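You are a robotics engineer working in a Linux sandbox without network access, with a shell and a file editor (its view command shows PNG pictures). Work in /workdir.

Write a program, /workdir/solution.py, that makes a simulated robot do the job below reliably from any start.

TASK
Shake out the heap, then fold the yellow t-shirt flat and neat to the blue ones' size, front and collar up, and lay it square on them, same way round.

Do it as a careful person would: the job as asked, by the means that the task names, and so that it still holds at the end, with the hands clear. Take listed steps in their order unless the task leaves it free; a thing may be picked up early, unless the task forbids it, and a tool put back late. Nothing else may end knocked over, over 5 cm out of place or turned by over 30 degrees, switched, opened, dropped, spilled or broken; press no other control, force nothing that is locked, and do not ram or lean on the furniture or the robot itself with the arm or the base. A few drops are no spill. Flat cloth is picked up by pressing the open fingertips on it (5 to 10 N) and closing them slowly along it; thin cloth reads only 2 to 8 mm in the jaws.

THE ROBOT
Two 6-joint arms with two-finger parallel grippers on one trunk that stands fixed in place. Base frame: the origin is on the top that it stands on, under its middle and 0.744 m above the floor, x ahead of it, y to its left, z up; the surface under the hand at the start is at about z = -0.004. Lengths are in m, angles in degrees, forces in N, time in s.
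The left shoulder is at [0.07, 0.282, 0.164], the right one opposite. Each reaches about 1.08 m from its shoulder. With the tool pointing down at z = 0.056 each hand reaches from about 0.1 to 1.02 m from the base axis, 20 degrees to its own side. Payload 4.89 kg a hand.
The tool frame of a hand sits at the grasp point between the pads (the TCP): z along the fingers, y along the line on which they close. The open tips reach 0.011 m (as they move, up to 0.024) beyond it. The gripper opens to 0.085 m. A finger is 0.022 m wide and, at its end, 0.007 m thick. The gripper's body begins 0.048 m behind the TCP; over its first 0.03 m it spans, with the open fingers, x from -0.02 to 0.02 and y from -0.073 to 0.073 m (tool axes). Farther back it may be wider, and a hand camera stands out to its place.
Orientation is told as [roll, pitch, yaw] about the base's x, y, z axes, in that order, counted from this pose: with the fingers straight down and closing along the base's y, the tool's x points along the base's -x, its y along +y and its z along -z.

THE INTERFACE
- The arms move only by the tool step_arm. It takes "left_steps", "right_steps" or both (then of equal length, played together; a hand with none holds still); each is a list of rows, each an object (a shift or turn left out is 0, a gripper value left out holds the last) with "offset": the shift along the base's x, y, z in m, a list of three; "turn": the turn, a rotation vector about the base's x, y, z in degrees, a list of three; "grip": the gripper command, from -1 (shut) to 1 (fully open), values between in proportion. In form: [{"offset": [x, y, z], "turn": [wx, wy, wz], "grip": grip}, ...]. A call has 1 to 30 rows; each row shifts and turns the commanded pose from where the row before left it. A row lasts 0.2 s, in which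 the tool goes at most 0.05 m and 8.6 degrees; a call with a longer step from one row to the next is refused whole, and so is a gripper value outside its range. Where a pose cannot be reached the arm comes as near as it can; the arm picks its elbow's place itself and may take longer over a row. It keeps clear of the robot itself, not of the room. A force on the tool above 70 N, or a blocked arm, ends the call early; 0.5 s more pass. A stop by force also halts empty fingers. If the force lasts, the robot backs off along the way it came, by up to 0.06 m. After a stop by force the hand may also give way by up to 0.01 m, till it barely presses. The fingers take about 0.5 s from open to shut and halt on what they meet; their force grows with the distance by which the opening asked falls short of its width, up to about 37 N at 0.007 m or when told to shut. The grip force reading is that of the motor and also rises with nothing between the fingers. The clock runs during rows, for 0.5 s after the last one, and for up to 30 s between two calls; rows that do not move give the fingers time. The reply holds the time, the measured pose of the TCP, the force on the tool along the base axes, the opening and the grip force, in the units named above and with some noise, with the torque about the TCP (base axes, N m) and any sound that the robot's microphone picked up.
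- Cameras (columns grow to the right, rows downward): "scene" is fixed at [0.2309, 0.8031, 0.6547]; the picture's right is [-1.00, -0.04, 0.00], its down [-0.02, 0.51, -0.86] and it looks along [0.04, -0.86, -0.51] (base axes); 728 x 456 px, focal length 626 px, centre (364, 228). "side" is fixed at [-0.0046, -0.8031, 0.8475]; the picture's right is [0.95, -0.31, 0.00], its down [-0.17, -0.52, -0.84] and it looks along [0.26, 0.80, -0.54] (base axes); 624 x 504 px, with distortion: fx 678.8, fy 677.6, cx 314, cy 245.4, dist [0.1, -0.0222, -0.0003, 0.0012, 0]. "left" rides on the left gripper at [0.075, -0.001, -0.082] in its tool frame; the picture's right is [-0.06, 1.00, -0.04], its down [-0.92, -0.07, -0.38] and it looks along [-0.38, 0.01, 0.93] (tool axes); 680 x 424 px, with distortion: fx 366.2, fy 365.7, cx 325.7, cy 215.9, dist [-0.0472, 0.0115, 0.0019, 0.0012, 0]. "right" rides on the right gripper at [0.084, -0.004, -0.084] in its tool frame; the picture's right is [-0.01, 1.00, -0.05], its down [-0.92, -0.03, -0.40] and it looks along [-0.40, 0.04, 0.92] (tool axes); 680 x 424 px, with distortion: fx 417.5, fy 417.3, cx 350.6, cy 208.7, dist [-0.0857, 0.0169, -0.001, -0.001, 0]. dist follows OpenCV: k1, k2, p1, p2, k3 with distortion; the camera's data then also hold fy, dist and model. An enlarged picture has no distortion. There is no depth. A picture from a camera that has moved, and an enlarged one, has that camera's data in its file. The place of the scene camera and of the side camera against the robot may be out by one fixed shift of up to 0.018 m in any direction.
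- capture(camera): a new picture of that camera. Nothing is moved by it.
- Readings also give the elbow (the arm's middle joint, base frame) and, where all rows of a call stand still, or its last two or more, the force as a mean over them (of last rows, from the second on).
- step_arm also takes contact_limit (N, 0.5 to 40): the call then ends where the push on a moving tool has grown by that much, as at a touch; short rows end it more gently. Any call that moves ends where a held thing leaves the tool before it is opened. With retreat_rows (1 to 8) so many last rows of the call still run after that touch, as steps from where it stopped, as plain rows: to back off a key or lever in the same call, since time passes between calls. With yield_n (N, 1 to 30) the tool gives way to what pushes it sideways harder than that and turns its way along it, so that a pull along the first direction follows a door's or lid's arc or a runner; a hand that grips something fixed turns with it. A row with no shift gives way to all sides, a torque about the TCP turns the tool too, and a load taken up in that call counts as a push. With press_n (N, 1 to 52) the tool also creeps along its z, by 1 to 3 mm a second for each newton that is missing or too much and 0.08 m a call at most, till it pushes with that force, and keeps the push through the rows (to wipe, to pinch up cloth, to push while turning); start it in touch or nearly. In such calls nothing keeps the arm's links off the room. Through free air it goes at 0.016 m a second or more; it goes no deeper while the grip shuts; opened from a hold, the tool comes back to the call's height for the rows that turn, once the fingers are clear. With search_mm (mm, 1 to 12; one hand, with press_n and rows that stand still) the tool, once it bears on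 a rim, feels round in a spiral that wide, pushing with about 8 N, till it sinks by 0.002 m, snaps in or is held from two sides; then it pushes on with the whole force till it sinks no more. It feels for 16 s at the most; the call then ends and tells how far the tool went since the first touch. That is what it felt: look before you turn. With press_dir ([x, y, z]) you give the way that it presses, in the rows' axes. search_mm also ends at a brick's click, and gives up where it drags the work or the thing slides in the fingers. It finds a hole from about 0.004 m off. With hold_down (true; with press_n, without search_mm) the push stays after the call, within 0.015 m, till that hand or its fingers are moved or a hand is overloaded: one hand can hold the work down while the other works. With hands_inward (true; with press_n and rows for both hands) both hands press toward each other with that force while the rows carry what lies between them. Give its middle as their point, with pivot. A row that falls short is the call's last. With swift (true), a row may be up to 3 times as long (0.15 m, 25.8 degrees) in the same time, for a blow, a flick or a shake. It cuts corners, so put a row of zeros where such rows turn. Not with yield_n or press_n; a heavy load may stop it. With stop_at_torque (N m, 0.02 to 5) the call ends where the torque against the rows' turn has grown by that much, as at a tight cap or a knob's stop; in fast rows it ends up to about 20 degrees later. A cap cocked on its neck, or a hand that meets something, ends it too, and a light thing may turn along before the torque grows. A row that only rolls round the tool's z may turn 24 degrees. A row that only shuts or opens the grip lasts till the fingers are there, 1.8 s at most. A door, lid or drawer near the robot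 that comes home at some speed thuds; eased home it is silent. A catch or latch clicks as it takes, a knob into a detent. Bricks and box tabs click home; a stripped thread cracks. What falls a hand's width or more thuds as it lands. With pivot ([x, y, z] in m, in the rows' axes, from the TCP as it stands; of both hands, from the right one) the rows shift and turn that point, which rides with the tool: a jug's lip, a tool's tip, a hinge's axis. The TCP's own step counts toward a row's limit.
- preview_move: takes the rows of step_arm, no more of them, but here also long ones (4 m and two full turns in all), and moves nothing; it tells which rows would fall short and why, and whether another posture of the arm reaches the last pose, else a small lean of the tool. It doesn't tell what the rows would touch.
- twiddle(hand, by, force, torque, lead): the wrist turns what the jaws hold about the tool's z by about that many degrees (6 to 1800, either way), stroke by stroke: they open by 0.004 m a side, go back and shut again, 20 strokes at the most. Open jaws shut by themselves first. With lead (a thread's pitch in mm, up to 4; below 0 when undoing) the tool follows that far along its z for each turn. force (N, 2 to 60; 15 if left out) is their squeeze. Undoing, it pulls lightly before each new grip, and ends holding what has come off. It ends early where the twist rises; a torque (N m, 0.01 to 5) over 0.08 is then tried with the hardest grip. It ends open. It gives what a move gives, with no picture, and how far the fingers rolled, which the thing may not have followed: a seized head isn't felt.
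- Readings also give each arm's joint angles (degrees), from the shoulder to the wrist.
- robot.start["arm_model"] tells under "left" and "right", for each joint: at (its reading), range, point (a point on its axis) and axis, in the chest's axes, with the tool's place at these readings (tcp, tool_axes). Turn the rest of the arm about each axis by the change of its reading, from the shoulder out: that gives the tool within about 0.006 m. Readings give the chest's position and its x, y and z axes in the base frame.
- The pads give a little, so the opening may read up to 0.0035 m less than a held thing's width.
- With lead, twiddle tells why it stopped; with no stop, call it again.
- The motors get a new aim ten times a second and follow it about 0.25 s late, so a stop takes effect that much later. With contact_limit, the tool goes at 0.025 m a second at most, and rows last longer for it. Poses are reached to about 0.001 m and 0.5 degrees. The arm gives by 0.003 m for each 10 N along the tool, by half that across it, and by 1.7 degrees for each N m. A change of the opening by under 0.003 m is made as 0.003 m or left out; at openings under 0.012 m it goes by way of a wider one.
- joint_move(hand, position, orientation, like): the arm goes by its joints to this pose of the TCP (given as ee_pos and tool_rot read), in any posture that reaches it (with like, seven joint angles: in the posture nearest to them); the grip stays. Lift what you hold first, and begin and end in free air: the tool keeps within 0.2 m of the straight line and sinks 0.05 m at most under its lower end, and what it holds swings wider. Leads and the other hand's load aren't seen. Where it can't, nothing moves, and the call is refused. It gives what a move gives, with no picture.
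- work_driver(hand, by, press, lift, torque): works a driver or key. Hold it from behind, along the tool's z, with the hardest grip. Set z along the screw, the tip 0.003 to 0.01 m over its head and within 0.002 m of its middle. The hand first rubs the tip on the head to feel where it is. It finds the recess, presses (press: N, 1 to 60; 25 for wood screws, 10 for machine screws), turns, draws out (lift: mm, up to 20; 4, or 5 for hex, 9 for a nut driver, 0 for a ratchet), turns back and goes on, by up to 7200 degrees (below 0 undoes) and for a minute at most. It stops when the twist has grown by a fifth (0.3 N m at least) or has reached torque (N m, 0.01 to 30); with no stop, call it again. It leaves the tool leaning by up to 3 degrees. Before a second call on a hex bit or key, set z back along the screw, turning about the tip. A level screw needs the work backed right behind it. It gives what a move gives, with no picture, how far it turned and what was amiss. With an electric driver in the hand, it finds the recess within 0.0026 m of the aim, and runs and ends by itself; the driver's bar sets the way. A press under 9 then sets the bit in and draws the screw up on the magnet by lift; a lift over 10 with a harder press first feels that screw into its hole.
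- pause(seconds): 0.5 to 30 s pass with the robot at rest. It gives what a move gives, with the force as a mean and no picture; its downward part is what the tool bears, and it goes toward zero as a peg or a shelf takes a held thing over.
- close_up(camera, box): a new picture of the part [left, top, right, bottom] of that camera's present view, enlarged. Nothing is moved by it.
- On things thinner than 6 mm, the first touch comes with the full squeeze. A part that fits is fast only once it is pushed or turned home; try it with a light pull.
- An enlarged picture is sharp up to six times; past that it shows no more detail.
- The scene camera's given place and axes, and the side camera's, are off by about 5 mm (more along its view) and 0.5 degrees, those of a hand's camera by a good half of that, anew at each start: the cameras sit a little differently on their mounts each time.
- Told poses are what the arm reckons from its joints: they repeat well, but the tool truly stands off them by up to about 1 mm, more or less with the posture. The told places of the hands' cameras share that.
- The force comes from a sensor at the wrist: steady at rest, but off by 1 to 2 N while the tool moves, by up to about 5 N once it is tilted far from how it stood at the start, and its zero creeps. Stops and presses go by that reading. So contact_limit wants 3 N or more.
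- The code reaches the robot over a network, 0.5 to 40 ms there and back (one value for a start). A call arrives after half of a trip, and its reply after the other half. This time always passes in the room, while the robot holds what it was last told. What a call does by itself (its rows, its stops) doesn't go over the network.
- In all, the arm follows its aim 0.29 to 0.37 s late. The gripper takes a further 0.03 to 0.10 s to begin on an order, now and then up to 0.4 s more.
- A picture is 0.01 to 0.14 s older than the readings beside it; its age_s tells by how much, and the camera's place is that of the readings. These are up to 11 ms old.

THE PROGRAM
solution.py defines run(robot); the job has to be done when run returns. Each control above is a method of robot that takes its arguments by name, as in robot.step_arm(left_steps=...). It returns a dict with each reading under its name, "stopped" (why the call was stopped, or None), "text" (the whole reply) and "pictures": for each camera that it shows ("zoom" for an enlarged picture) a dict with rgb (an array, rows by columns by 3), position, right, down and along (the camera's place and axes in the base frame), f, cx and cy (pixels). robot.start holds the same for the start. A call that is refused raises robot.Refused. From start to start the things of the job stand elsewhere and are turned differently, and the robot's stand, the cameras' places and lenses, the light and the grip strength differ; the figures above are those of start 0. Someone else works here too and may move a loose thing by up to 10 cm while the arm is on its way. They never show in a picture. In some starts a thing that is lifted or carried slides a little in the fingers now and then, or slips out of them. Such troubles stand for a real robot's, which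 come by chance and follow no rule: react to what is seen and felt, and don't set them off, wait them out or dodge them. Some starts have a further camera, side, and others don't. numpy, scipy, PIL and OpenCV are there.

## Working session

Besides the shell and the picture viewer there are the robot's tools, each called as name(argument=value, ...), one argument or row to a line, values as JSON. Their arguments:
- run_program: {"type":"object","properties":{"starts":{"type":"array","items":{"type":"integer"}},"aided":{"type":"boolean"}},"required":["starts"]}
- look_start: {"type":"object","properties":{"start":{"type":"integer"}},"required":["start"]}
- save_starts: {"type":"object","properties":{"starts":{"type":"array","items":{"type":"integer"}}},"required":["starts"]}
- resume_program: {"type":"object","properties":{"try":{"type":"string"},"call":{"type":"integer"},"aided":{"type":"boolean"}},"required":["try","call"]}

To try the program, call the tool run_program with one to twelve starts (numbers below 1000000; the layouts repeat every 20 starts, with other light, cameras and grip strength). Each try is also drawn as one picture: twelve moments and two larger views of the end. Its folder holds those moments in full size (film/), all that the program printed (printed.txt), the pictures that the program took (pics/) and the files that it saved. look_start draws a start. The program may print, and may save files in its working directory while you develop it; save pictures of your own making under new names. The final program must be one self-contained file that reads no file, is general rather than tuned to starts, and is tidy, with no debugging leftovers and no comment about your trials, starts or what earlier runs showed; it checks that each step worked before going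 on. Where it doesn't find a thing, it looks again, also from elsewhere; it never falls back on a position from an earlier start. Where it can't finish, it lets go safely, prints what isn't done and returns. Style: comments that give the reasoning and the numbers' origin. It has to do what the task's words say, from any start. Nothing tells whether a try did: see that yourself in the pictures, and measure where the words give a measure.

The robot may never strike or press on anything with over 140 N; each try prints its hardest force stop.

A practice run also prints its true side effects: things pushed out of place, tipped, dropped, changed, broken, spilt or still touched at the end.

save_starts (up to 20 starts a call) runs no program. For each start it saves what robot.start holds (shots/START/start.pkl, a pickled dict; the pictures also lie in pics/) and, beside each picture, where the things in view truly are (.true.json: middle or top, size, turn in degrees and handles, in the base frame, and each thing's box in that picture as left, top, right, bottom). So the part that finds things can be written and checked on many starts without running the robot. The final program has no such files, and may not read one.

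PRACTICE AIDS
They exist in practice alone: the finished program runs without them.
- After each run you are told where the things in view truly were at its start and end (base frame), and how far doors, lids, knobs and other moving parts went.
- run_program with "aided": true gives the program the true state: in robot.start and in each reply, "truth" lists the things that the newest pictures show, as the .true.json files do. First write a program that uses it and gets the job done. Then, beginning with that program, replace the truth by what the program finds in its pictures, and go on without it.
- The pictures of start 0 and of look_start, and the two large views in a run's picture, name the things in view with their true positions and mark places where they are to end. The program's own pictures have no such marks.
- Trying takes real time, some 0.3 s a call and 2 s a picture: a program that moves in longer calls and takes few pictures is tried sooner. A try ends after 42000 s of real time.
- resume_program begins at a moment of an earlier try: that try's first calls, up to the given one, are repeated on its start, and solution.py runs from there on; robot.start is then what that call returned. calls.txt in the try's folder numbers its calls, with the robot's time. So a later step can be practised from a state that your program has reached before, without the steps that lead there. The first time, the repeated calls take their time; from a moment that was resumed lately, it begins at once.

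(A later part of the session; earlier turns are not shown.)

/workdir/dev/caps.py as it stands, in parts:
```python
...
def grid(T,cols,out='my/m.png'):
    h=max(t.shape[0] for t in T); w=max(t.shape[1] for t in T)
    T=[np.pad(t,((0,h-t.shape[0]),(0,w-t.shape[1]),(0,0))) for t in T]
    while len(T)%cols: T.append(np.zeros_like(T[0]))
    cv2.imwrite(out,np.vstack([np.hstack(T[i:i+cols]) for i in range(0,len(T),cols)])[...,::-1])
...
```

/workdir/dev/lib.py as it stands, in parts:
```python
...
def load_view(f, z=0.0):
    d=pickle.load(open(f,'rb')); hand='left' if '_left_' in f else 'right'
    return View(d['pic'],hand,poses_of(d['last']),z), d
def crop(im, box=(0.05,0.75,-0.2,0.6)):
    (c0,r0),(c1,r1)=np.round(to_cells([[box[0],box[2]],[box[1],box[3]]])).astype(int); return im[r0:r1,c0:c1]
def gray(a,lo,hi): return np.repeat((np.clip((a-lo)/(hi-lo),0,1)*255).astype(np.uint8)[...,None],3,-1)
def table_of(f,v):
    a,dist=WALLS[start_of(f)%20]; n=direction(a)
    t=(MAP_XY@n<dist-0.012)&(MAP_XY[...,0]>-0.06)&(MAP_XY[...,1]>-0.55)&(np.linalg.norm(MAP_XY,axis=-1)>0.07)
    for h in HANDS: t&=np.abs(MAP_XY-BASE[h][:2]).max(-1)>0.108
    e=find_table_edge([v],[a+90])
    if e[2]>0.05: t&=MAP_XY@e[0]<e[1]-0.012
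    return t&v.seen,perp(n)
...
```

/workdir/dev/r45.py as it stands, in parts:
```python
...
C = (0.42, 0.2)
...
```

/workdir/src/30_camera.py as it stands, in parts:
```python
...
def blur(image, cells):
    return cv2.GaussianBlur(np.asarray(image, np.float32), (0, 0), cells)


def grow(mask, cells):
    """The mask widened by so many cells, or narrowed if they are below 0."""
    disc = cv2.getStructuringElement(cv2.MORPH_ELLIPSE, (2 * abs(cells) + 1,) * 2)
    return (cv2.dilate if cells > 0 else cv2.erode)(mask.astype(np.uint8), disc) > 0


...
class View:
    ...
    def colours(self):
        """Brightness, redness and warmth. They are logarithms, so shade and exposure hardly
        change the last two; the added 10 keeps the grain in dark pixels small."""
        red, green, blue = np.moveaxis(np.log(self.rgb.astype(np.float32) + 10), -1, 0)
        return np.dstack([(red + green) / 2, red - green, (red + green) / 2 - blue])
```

View /workdir/my/m.png

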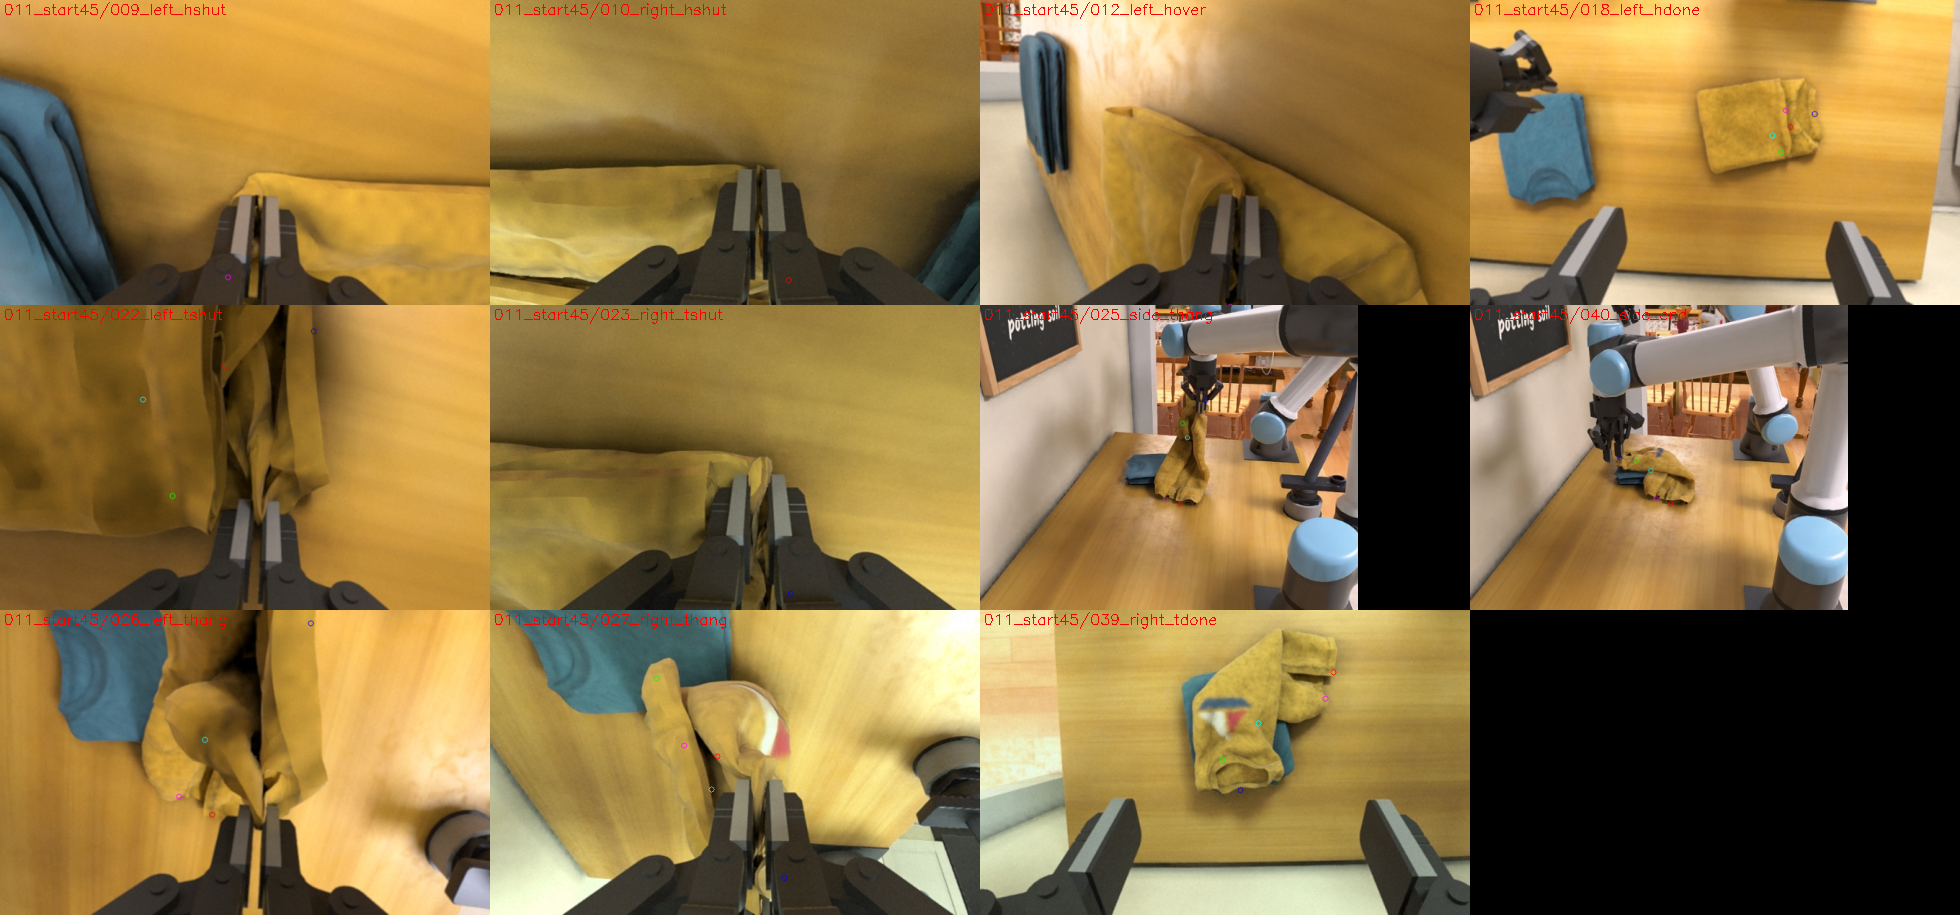

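```bash
cd /workdir && cat > dev/t11.py <<'EOF'
exec(open('/workdir/dev/lib.py').read())
T=[]
for f,c in [('runs/011_start45/*sdone',(0.43,0.1)),('runs/010_start45/*hdone',(0.45,0.08)),('runs/005_start5/*right_line',(0.42,0.18)),('runs/005_start5/*right_lay1',(0.5,0.08)),('runs/006_start16/*005_left_survey',(0.17,0.1))]:
    f=glob.glob(f+'.pkl')[0]; v,d=load_view(f); C=v.colours(); t,g=table_of(f,v)
    along=lambda a: np.dstack(np.gradient(a))@np.float32(g)
    L=blur(C[...,0],0.9); e=along(L); e1=e-blur(e,3); e2=along(e); e3=e2-blur(e2,2.5)
    out=[v.rgb]
    for x in (e1,e3):
        s=np.percentile(blur(np.abs(x),4)[grow(t,-4)],25)
        out+=[gray(x/s,-8,8),gray(blur(np.minimum(np.abs(x)/s,3.5),2.5),1,3.5)]
    med=np.median(C[t],0)
    out+=[gray(blur(C[...,1],1)-med[1],-.1,.1),gray(blur(C[...,2],1)-med[2],-.25,.25)]
    T+=[cv2.resize(crop(x,(c[0]-.18,c[0]+.18,c[1]-.2,c[1]+.2)),None,fx=1.4,fy=1.4) for x in out]
grid(T,7)
EOF
python3 dev/t11.py
```

```text
(no output)
```

View /workdir/my/m.png

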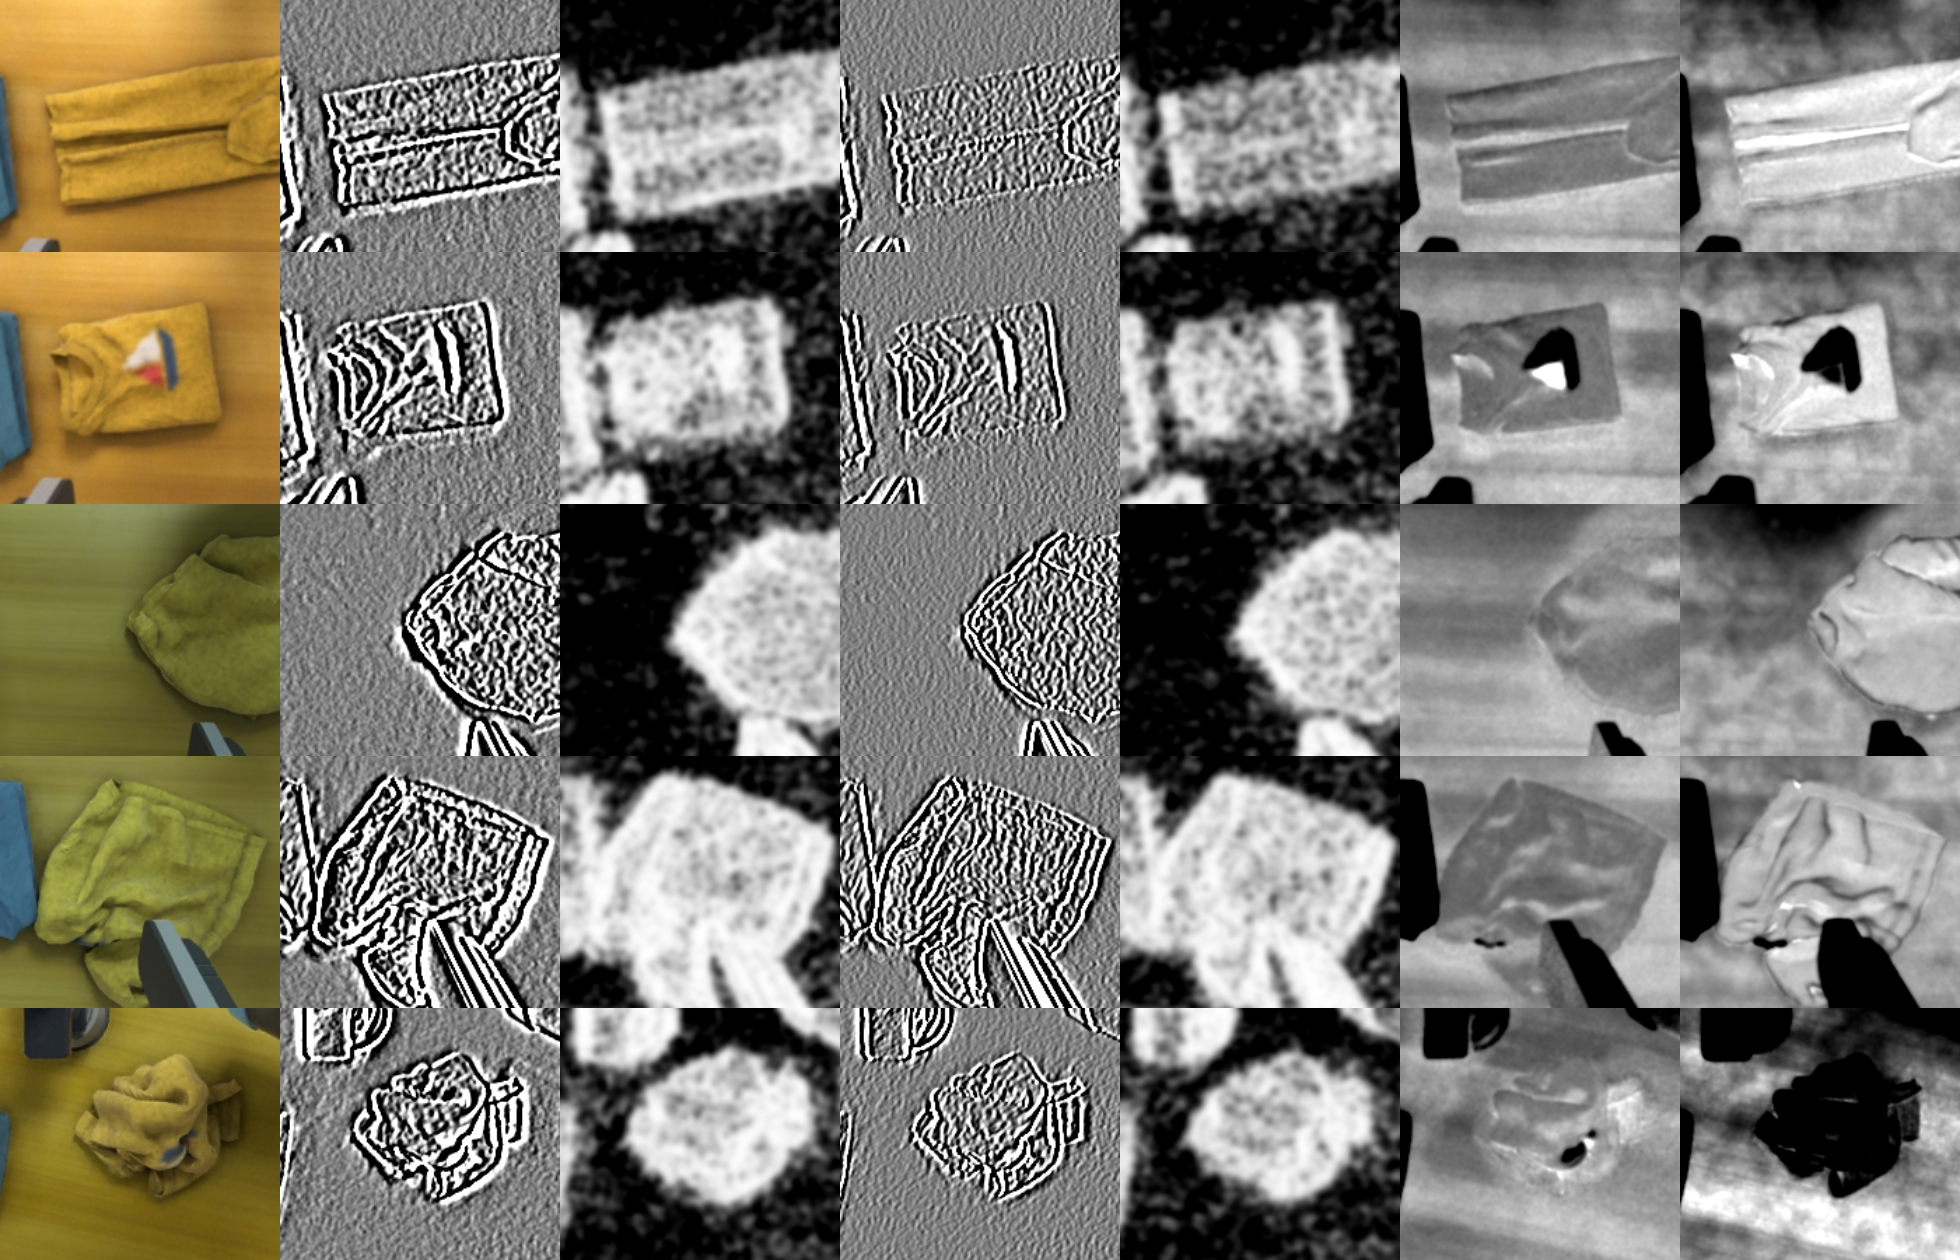

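```bash
cd /workdir && ls && ls src dev runs && wc -l src/*.py && cat src/00_head.py src/10_geom.py src/20_arm.py src/30_camera.py
```

```text
dev
my
pics
runs
shots
solution.py
src
start0
dev:
base0.py
base1.py
caps.py
e1.py
e2.py
e3.py
e4.py
e5.py
e6.py
e7.py
lg.sh
lib.py
maps.py
mont.py
proxy.py
r45.py
t1.py
t10.py
t11.py
t2.py
t3.py
t4.py
t5.py
t6.py
t7.py
t8.py
t9.py
vis0.py

runs:
002_start1
003_start0
004_start13
004_start15
004_start5
004_start9
005_start0
005_start13
005_start15
005_start17
005_start19
005_start25
005_start33
005_start35
005_start45
005_start5
005_start53
005_start6
006_start1
006_start10
006_start11
006_start12
006_start14
006_start16
006_start2
006_start3
006_start4
006_start7
006_start8
006_start9
007_start45
008_start45
009_start45
010_start45
011_start45

src:
00_head.py
10_geom.py
20_arm.py
30_camera.py
40_table.py
42_pile.py
44_shirt.py
45_room.py
50_motion.py
55_plan.py
60_hands.py
65_tracks.py
   19 src/00_head.py
   42 src/10_geom.py
   74 src/20_arm.py
  114 src/30_camera.py
   24 src/40_table.py
   42 src/42_pile.py
   52 src/44_shirt.py
   29 src/45_room.py
  141 src/50_motion.py
  123 src/55_plan.py
   43 src/60_hands.py
   54 src/65_tracks.py
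  757 total
"""Shake out the yellow t-shirt, fold it to the size of the blue ones and lay it on them."""
import collections
import itertools
import math

import cv2
import numpy as np
from scipy import ndimage, optimize
from scipy.spatial.transform import Rotation

HANDS = ("left", "right")
OTHER = {"left": "right", "right": "left"}
UP = np.array([0.0, 0.0, 1.0])


class Failed(Exception):
    """A step did not work; the caller looks again and decides how to go on."""


# ---------------------------------------------------------------------------- geometry
# A pose is [x, y, z, yaw, lean_x, lean_y]: the tool points down, is turned by yaw about the
# vertical, and then its wrist leans toward the level vector (lean_x, lean_y), in degrees.
# Poses blend linearly, and the yaw is never wrapped, so the wrist stays inside its range.

def unit(v):
    v = np.asarray(v, float)
    return v / np.maximum(np.linalg.norm(v, axis=-1, keepdims=True), 1e-9)


def perp(v):
    """The level vector v, turned a quarter to the left."""
    return np.stack([-v[..., 1], v[..., 0]], -1)


def heading(v):
    return math.degrees(math.atan2(v[1], v[0]))


def direction(degrees):
    a = np.radians(degrees)
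    return np.stack([np.cos(a), np.sin(a)], -1)


def wrap(degrees, period=360.0):
    return (degrees + period / 2) % period - period / 2


def pose(xy, z, yaw=0.0, lean=(0.0, 0.0)):
    return np.array([xy[0], xy[1], z, yaw, lean[0], lean[1]], float)


def tool_axes(poses):
    """The tool's x, y and z axes as the columns of a matrix, for each pose."""
    p = np.atleast_2d(poses)
    zero = np.zeros(len(p))
    lean = Rotation.from_rotvec(np.stack([-p[:, 5], p[:, 4], zero], 1), degrees=True)
    yaw = Rotation.from_rotvec(np.stack([zero, zero, p[:, 3]], 1), degrees=True)
    axes = (lean * yaw).as_matrix() * [-1.0, 1.0, -1.0]
    return axes if np.ndim(poses) > 1 else axes[0]


# ---------------------------------------------------------------------------- the robot's body
# Link lengths are those of robot.start["arm_model"]; the two arms mirror each other.
SIDE = {"left": 1.0, "right": -1.0}
BASE = {"left": np.array([0.06, 0.42, 0.164]), "right": np.array([0.06, -0.42, 0.164])}
UPPER_ARM, FOREARM, WRIST, HAND_LENGTH = 0.425, 0.392, 0.1, 0.242
INSET_UPPER, INSET_FORE, INSET_WRIST = 0.138, 0.007, 0.134  # links' offsets toward the middle
FULL_OPEN = 0.085

# Each arm is a chain of balls: base, shoulder, upper arm, elbow, forearm, wrist, hand, the
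# fingers' links, the camera and the cable box. The radii are the housings' half widths.
BALL_RADII = np.array([0.075, 0.066] + [0.066] * 2 + [0.055] * 5 + [0.062] * 3 + [0.044] * 5
                      + [0.046] * 6 + [0.043] * 3 + [0.026] * 2 + [0.026, 0.024])
ROOT, MOVING, FRONT = slice(0, 7), slice(4, None), slice(17, None)
# The camera mast between the arms: foot, bracket, and a pole that leans back by 13 degrees.
MAST = np.array([[0, 0, 0.03], [0.05, 0, 0.1], [-0.01, 0, 0.1], [-0.07, 0, 0.1]]
                + [[-0.23 * (z - 0.1), 0, z] for z in np.arange(0.16, 0.9, 0.06)])
MAST_RADII = np.array([0.055] + [0.036] * 3 + [0.028] * (len(MAST) - 4))


def tip_reach(opening):
    """How far the fingertips stand beyond the TCP: 11 mm open and 24 mm shut, along the arc
    of the fingers' 57 mm links."""
    return math.sqrt(0.0571 ** 2 - (opening / 2 - 0.0054) ** 2) - 0.0324


def arm_balls(hand, poses):
    """Inverse kinematics, elbow up. Gives the balls' centres for each pose, and the slack to the
    arm's reach and joint ranges in m (2 mm count for a degree); below 0 it can't be reached."""
    poses = np.atleast_2d(poses)
    axes, tcp = tool_axes(poses), poses[:, :3]
    tool_x, tool_y, tool_z = axes[..., 0], axes[..., 1], axes[..., 2]
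    base, side = BASE[hand], SIDE[hand]
    wrist3 = tcp - HAND_LENGTH * tool_z
    away = wrist3[:, :2] - base[:2]
    radius = np.maximum(np.linalg.norm(away, axis=1), INSET_WRIST)
    swing = np.arctan2(away[:, 1], away[:, 0]) + side * np.arcsin(INSET_WRIST / radius)
    ahead = np.stack([np.cos(swing), np.sin(swing), 0 * swing], 1)
    left = np.cross(UP, ahead)
    inward = -side * left
    wrist_axis = unit(np.cross(tool_z, left))
    wrist2 = wrist3 - WRIST * wrist_axis
    out, up = ((wrist2 - base) * ahead).sum(1), wrist2[:, 2] - base[2]
    span = np.hypot(out, up)
    cosine = (UPPER_ARM ** 2 + span ** 2 - FOREARM ** 2) / (2 * UPPER_ARM * span)
    lift = np.arctan2(out, up) - np.arccos(np.clip(cosine, -1, 1))
    elbow = base + UPPER_ARM * (np.sin(lift)[:, None] * ahead + np.cos(lift)[:, None] * UP)
    wrist1 = wrist2 - INSET_WRIST * inward
    roll = np.degrees(np.arctan2((tool_y * wrist_axis).sum(1) * -1, (tool_x * wrist_axis).sum(1) * -1))
    plain_roll = poses[:, 3] - np.degrees(swing)
    roll = plain_roll + wrap(roll - plain_roll)
    slack = np.min([0.805 - span, span - 0.15, radius - 0.16, (172 - np.abs(roll)) * 0.002,
                    (0.9 - np.abs((tool_z * left).sum(1))) * 0.2], axis=0)
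    balls = [base - 0.11 * UP + 0 * tcp, base + 0 * tcp, base + 0.08 * inward, base + 0.145 * inward]
    balls += [base + (elbow - base) * t + INSET_UPPER * inward for t in np.arange(1, 6) / 6]
    balls += [elbow + d * inward for d in (0.145, 0.08, 0.02)]
    balls += [elbow + (wrist1 - elbow) * t + INSET_FORE * inward for t in np.arange(1, 6) / 6]
    balls += [wrist1 + d * inward for d in (-0.01, 0.06)]
    balls += [wrist2 + d * wrist_axis for d in (-0.015, 0.04)]
    balls += [wrist3 + d * tool_z for d in (-0.015, 0.035, 0.08, 0.12, 0.16)]
    balls += [tcp - 0.05 * tool_z + d * tool_y for d in (-0.04, 0.04)]
    balls += [tcp - 0.098 * tool_z + 0.086 * tool_x, tcp - 0.11 * tool_z - 0.045 * tool_x]
    return np.stack(balls, 1), slack


def ball_gap(a, a_radii, b, b_radii):
    """The smallest gap between two sets of balls, for each pose."""
    square = (a * a).sum(-1)[..., :, None] + (b * b).sum(-1)[..., None, :] - 2 * a @ np.swapaxes(b, -1, -2)
    return (np.sqrt(np.maximum(square, 0)) - a_radii[:, None] - b_radii).min((-1, -2))


def arms_gap(one, other):
    """The gap between both arms, less the 18 mm that the robot keeps by itself."""
    return ball_gap(one, BALL_RADII, other, BALL_RADII) - 0.018

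# ---------------------------------------------------------------------------- pictures
# Pictures are redrawn as maps of a level plane: rows run along x and columns along y.
CELL = 0.002
MAP_ORIGIN = np.array([-0.3, -0.95])
MAP_XY = np.stack(np.meshgrid(np.arange(650), np.arange(950), indexing="ij"), -1) * CELL + MAP_ORIGIN
MAP_XY = MAP_XY.astype(np.float32)


def to_cells(xy):
    """Base-frame points as (column, row) of a map, the order that OpenCV draws in."""
    return ((np.asarray(xy) - MAP_ORIGIN) / CELL)[..., ::-1]


def from_cells(cells):
    return np.asarray(cells, float)[..., ::-1] * CELL + MAP_ORIGIN


def sample(image, xy):
    cells = to_cells(xy)
    return ndimage.map_coordinates(image, [np.atleast_1d(cells[..., 1]), np.atleast_1d(cells[..., 0])],
                                   order=1, mode="nearest", output=float)


def blur(image, cells):
    return cv2.GaussianBlur(np.asarray(image, np.float32), (0, 0), cells)


def grow(mask, cells):
    """The mask widened by so many cells, or narrowed if they are below 0."""
    disc = cv2.getStructuringElement(cv2.MORPH_ELLIPSE, (2 * abs(cells) + 1,) * 2)
    return (cv2.dilate if cells > 0 else cv2.erode)(mask.astype(np.uint8), disc) > 0


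def polygon_mask(xy):
    mask = np.zeros(MAP_XY.shape[:2], np.uint8)
    return cv2.fillPoly(mask, [np.round(to_cells(xy)).astype(np.int32)], 1) > 0


def filled(mask):
    contours, _ = cv2.findContours(mask.astype(np.uint8), cv2.RETR_EXTERNAL, cv2.CHAIN_APPROX_SIMPLE)
    return cv2.drawContours(np.zeros(mask.shape, np.uint8), contours, -1, 1, cv2.FILLED) > 0


def largest_part(mask):
    count, labels, stats, _ = cv2.connectedComponentsWithStats(mask.astype(np.uint8))
    return labels == 1 + np.argmax(stats[1:, cv2.CC_STAT_AREA]) if count > 1 else mask


def outline(mask):
    contours, _ = cv2.findContours(mask.astype(np.uint8), cv2.RETR_EXTERNAL, cv2.CHAIN_APPROX_NONE)
    return from_cells(max(contours, key=cv2.contourArea)[:, 0])


def depth_inside(mask):
    """The distance to the mask's rim in m: above 0 inside it and below 0 outside."""
    inner, outer = (cv2.distanceTransform(m.astype(np.uint8), cv2.DIST_L2, 5) for m in (mask, ~mask))
    return (inner - outer) * CELL


def project(picture, points):
    """Pixels of base-frame points, by OpenCV's lens model; far off the picture if out of sight."""
    d = np.asarray(points, np.float32) - np.float32(picture["position"])
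    depth = np.maximum(d @ np.float32(picture["along"]), 1e-4)
    x, y = d @ np.float32(picture["right"]) / depth, d @ np.float32(picture["down"]) / depth
    k1, k2, p1, p2, k3 = (float(k) for k in picture.get("dist", [0] * 5))
    r2 = np.minimum(x * x + y * y, 2.0)
    scale = 1 + r2 * (k1 + r2 * (k2 + r2 * k3)) + 2 * np.clip(p1 * y + p2 * x, -0.1, 0.1)
    return np.stack([picture["cx"] + picture["f"] * (x * scale + p2 * r2),
                     picture["cy"] + picture.get("fy", picture["f"]) * (y * scale + p1 * r2)], -1)


def hidden_by_robot(picture, hand, poses):
    """The pixels of a hand camera's picture that the open fingers, the arms or the mast cover."""
    hidden = np.zeros(picture["rgb"].shape[:2], np.uint8)
    axes = tool_axes(poses[hand])
    for side in (-1, 1):
        # Tool-frame corners of a pad and of the link behind it, with 1 to 2 mm to spare.
        pad = [[x, side * y, z] for x in (-0.0125, 0.0125) for y, z in
               ((0.041, 0.0125), (0.051, 0.0125), (0.06, -0.008), (0.062, -0.03), (0.041, -0.03))]
        link = [[x, side * y, z] for x in (-0.018, 0.018) for y, z in
                ((0.041, -0.024), (0.06, -0.022), (0.075, -0.035), (0.075, -0.06), (0.04, -0.06))]
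        for part in (pad, link):
            pixels = project(picture, poses[hand][:3] + np.array(part) @ axes.T)
            cv2.fillConvexPoly(hidden, cv2.convexHull(np.clip(pixels, -3000, 3000).astype(np.int32)), 1)
    ball_sets = [(MAST, MAST_RADII), (arm_balls(OTHER[hand], poses[OTHER[hand]])[0][0], BALL_RADII),
                 (arm_balls(hand, poses[hand])[0][0][:12], BALL_RADII[:12])]
    rim = unit(np.array([d for d in itertools.product((-1, 0, 1), repeat=3) if any(d)]))
    for centres, radii in ball_sets:
        for centre, radius in zip(centres, radii):
            if (centre - picture["position"]) @ picture["along"] > 1.5 * radius:
                pixels = project(picture, centre + 1.25 * radius * rim)
                cv2.fillConvexPoly(hidden, cv2.convexHull(np.clip(pixels, -3000, 3000).astype(np.int32)), 1)
    return hidden > 0


class View:
    """A hand camera's picture, redrawn on the level plane at a given height."""

    def __init__(self, picture, hand, poses, height):
        self.picture, self.hand, self.poses = picture, hand, poses
        self.eye = np.array(picture["position"], float)
        points = np.dstack([MAP_XY, np.full(MAP_XY.shape[:2], height, np.float32)])
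        pixels = project(picture, points).astype(np.float32)
        free = (~hidden_by_robot(picture, hand, poses)).astype(np.uint8)
        self.seen = grow(cv2.remap(free, pixels, None, cv2.INTER_NEAREST) > 0, -2)
        self.rgb = cv2.remap(picture["rgb"], pixels, None, cv2.INTER_LINEAR, borderMode=cv2.BORDER_REPLICATE)

    def colours(self):
        """Brightness, redness and warmth. They are logarithms, so shade and exposure hardly
        change the last two; the added 10 keeps the grain in dark pixels small."""
        red, green, blue = np.moveaxis(np.log(self.rgb.astype(np.float32) + 10), -1, 0)
        return np.dstack([(red + green) / 2, red - green, (red + green) / 2 - blue])
```

```bash
cd /workdir && cat src/40_table.py src/42_pile.py src/44_shirt.py src/45_room.py
```

```text
# ---------------------------------------------------------------------------- the table

def find_table_edge(views, headings):
    """The straight line where the warm wood ends against the pale wall or floor, with its outward
    normal at one of these headings: (normal, distance from the origin, length seen)."""
    points, slopes = [], []
    for view in views:
        slope = -np.dstack(np.gradient(blur(view.colours()[..., 2], 2.0)))
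        size = np.linalg.norm(slope, axis=-1)
        steep = (size > 0.015) & grow(view.seen, -4)  # grain and shadows stay under this
        steep &= np.linalg.norm(MAP_XY - view.eye[:2], axis=-1) < 1.5 * view.eye[2]
        points.append(MAP_XY[steep])
        slopes.append(slope[steep] / np.maximum(size[steep], 0.05)[:, None])
    points, slopes = np.concatenate(points), np.concatenate(slopes)
    best = (None, 0.0, 0.0)
    for normal in direction(np.asarray(headings, float)):
        facing = unit(slopes) @ normal > 0.95
        votes, steps = np.histogram(points[facing] @ normal, 650, (-0.1, 1.2), weights=slopes[facing] @ normal)
        votes = ndimage.gaussian_filter1d(votes, 1.5) * CELL
        if votes.max() > best[2]:
            best = (normal, steps[votes.argmax()] + 0.001, votes.max())
    return best



# ---------------------------------------------------------------------------- the pile
# A folded shirt as seen from above: its middle, the direction toward its collar, and its size.
Parcel = collections.namedtuple("Parcel", "middle up length width")
PILE_HEIGHT = 0.04


def fit_parcel(mask, up=None):
    """The rectangle round a folded shirt. Unless up tells roughly where its collar is, that is
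    the side with the neck's notch and the sloping shoulders."""
    rim = outline(mask)
    turns = direction(np.arange(0, 90, 0.5))
    spans = [np.percentile(rim @ axes.T, [4, 96], axis=0) for axes in (turns, perp(turns))]
    best = np.argmin(np.diff(spans[0], axis=0) * np.diff(spans[1], axis=0))
    sides = [turns[best], perp(turns[best]), -turns[best], -perp(turns[best])]
    middle = spans[0][:, best].mean() * sides[0] + spans[1][:, best].mean() * sides[1]
    sizes = [np.ptp(span[:, best]) for span in spans] * 2

    def collar_likeness(i):
        along, across = (rim - middle) @ sides[i], (rim - middle) @ perp(sides[i]) / sizes[i - 1]
        reach = [along[np.abs(across - at) < 0.05].max(initial=0) for at in (-0.4, -0.25, 0, 0.25, 0.4)]
        return np.dot(reach, [-0.5, 1, -1, 1, -0.5]) + 0.3 * sizes[i]

    i = max(range(4), key=collar_likeness if up is None else lambda k: sides[k] @ up)
    return Parcel(middle, sides[i], sizes[i], sizes[i - 1])


def corners_of(parcel, extra=0.0):
    signs = np.array([[1, 1], [1, -1], [-1, -1], [-1, 1]])
    return parcel.middle + signs * [parcel.length / 2 + extra, parcel.width / 2 + extra] @ [parcel.up, perp(parcel.up)]


def find_pile(view, table):
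    """The mask of the blue pile, or None. Seen from the wood's colour, blue lies beyond grey."""
    hue = blur(view.colours()[..., 1:], 0.8) @ np.float32([1.0, 0.5])
    table = table & view.seen
    core = largest_part(grow((hue < -0.13) & table, -8))
    if core.sum() < 1000:
        return None
    rim_hue = 0.65 * np.median(hue[core]) + 0.35 * np.median(hue[table])
    return filled(largest_part(grow(grow((hue < rim_hue) & table & grow(core, 20), -1), 1)))


# ---------------------------------------------------------------------------- finding the shirt

def local_mean(values, mask, cells):
    """Round each cell, the mean of the values that lie in the mask."""
    return (blur(values * mask, cells) + 1e-4 * values[mask].mean()) / (blur(mask, cells) + 1e-4)


def find_shirt(view, table, grain):
    """The mask of the shirt within the part of the table that is in sight, or None.

    The wood may have the shirt's own colour, but it is smooth along its grain, and cloth is not.
    That gives a rough mask; colour and the sharpest edge nearby then settle its rim."""
    colours = blur(view.colours(), 0.8)
    light = colours[..., 0]
    slope = np.dstack(np.gradient(light)) @ np.float32(grain)
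    inner = grow(table, -4)
    if inner.sum() < 5000:
        return None
    roughness = local_mean(np.abs(slope - local_mean(slope, inner, 3)), inner, 2.5)
    calm = np.percentile(roughness[inner], 20)
    rough = (roughness > 1.9 * calm + 0.0005) & table
    rough = grow(grow(filled(grow(grow(rough, 2), -2) | (table & ~inner & grow(rough, 4))), -5), 5) & table
    # Glare is rough too, but it lacks the shirt's hard edges and is paler than the wood.
    count, labels = cv2.connectedComponents(rough.astype(np.uint8))
    hard = np.bincount(labels[rough & (roughness > 6 * calm)], minlength=count)
    rough = (labels == hard.argmax()) & rough
    core, ring = grow(rough, -9), grow(rough, 16) & ~grow(rough, 1) & inner
    if core.sum() < 500 or ring.sum() < 500:
        return None

    # The mix of redness and warmth that best tells cloth (1) from wood (0), whatever the shade.
    groups = [colours[core], colours[ring]]
    groups = [g[np.abs(g[:, 2] - np.median(g[:, 2])) < 0.3] for g in groups]
    scatter = sum(np.cov(g.T) for g in groups)
    hues = np.c_[-scatter[0, 1:] / scatter[0, 0], np.eye(2)]
    step = groups[0].mean(0) - groups[1].mean(0)
    mix = np.linalg.solve(hues @ scatter @ hues.T, hues @ step) @ hues
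    score = (colours - groups[1].mean(0)) @ (mix / (mix @ step))
    doubt = max(0.0, 3.2 * math.sqrt(mix @ scatter @ mix / 2) / abs(mix @ step) - 0.45)

    marks = np.zeros(light.shape, np.int32)
    marks[(score < 0.4 - doubt) | ~grow(rough, 3)] = 1
    marks[grow(rough, 3 if doubt else 25) & (score > 0.6 + doubt)] = 2
    if doubt:
        marks[core] = 2
    marks[~table] = 1
    relief = np.dstack([60 * light - 110, 80 + 70 * score / (1 + 4 * doubt), 0 * light])
    shirt = cv2.watershed(np.clip(relief, 0, 255).astype(np.uint8), marks) == 2
    printed = (colours[..., 2] < groups[0][:, 2].mean() - 0.5) & (colours[..., 2] < groups[1][:, 2].mean() - 0.3)
    return largest_part(grow(grow(filled(shirt | (printed & rough)), -2), 2))

class Room:
    """What is known of the surroundings, and how far the arms stay from them."""

    def __init__(self, wall_normal, wall_distance):
        self.wall_normal, self.wall_distance = wall_normal, wall_distance
        self.table_z = 0.0
        self.edges = []  # the table's other edges, as (outward normal, distance)
        self.pile = None

    def arm_clearance(self, hand, poses):
        """The balls of one arm, and its least gap to the room, the mast, itself or its limits."""
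        balls, slack = arm_balls(hand, poses)
        moving, radii = balls[:, MOVING], BALL_RADII[MOVING]
        # A framed board hangs on the wall from about 0.35 m up and stands out by 2 cm.
        wall = self.wall_distance - moving[..., :2] @ self.wall_normal - 0.02 * (moving[..., 2] > 0.3)
        gaps = [slack, (wall - radii).min(1) - 0.005,
                (moving[..., 2] - radii).min(1) - self.table_z,
                ball_gap(moving, radii, MAST, MAST_RADII) - 0.015,
                ball_gap(balls[:, FRONT], BALL_RADII[FRONT], balls[:, ROOT], BALL_RADII[ROOT]) - 0.032]
        return balls, np.min(gaps, axis=0)

    def clearance(self, paths):
        """The least gap at each moment of both hands' paths; a path of one pose holds still."""
        (left, left_gap), (right, right_gap) = (self.arm_clearance(h, paths[h]) for h in HANDS)
        return np.minimum(np.minimum(left_gap, right_gap), arms_gap(left, right))

    def is_free(self, stances, gap=0.0):
        return self.clearance(by_hand(blend(stances, (0.03, 10.0)))).min() >= gap
```

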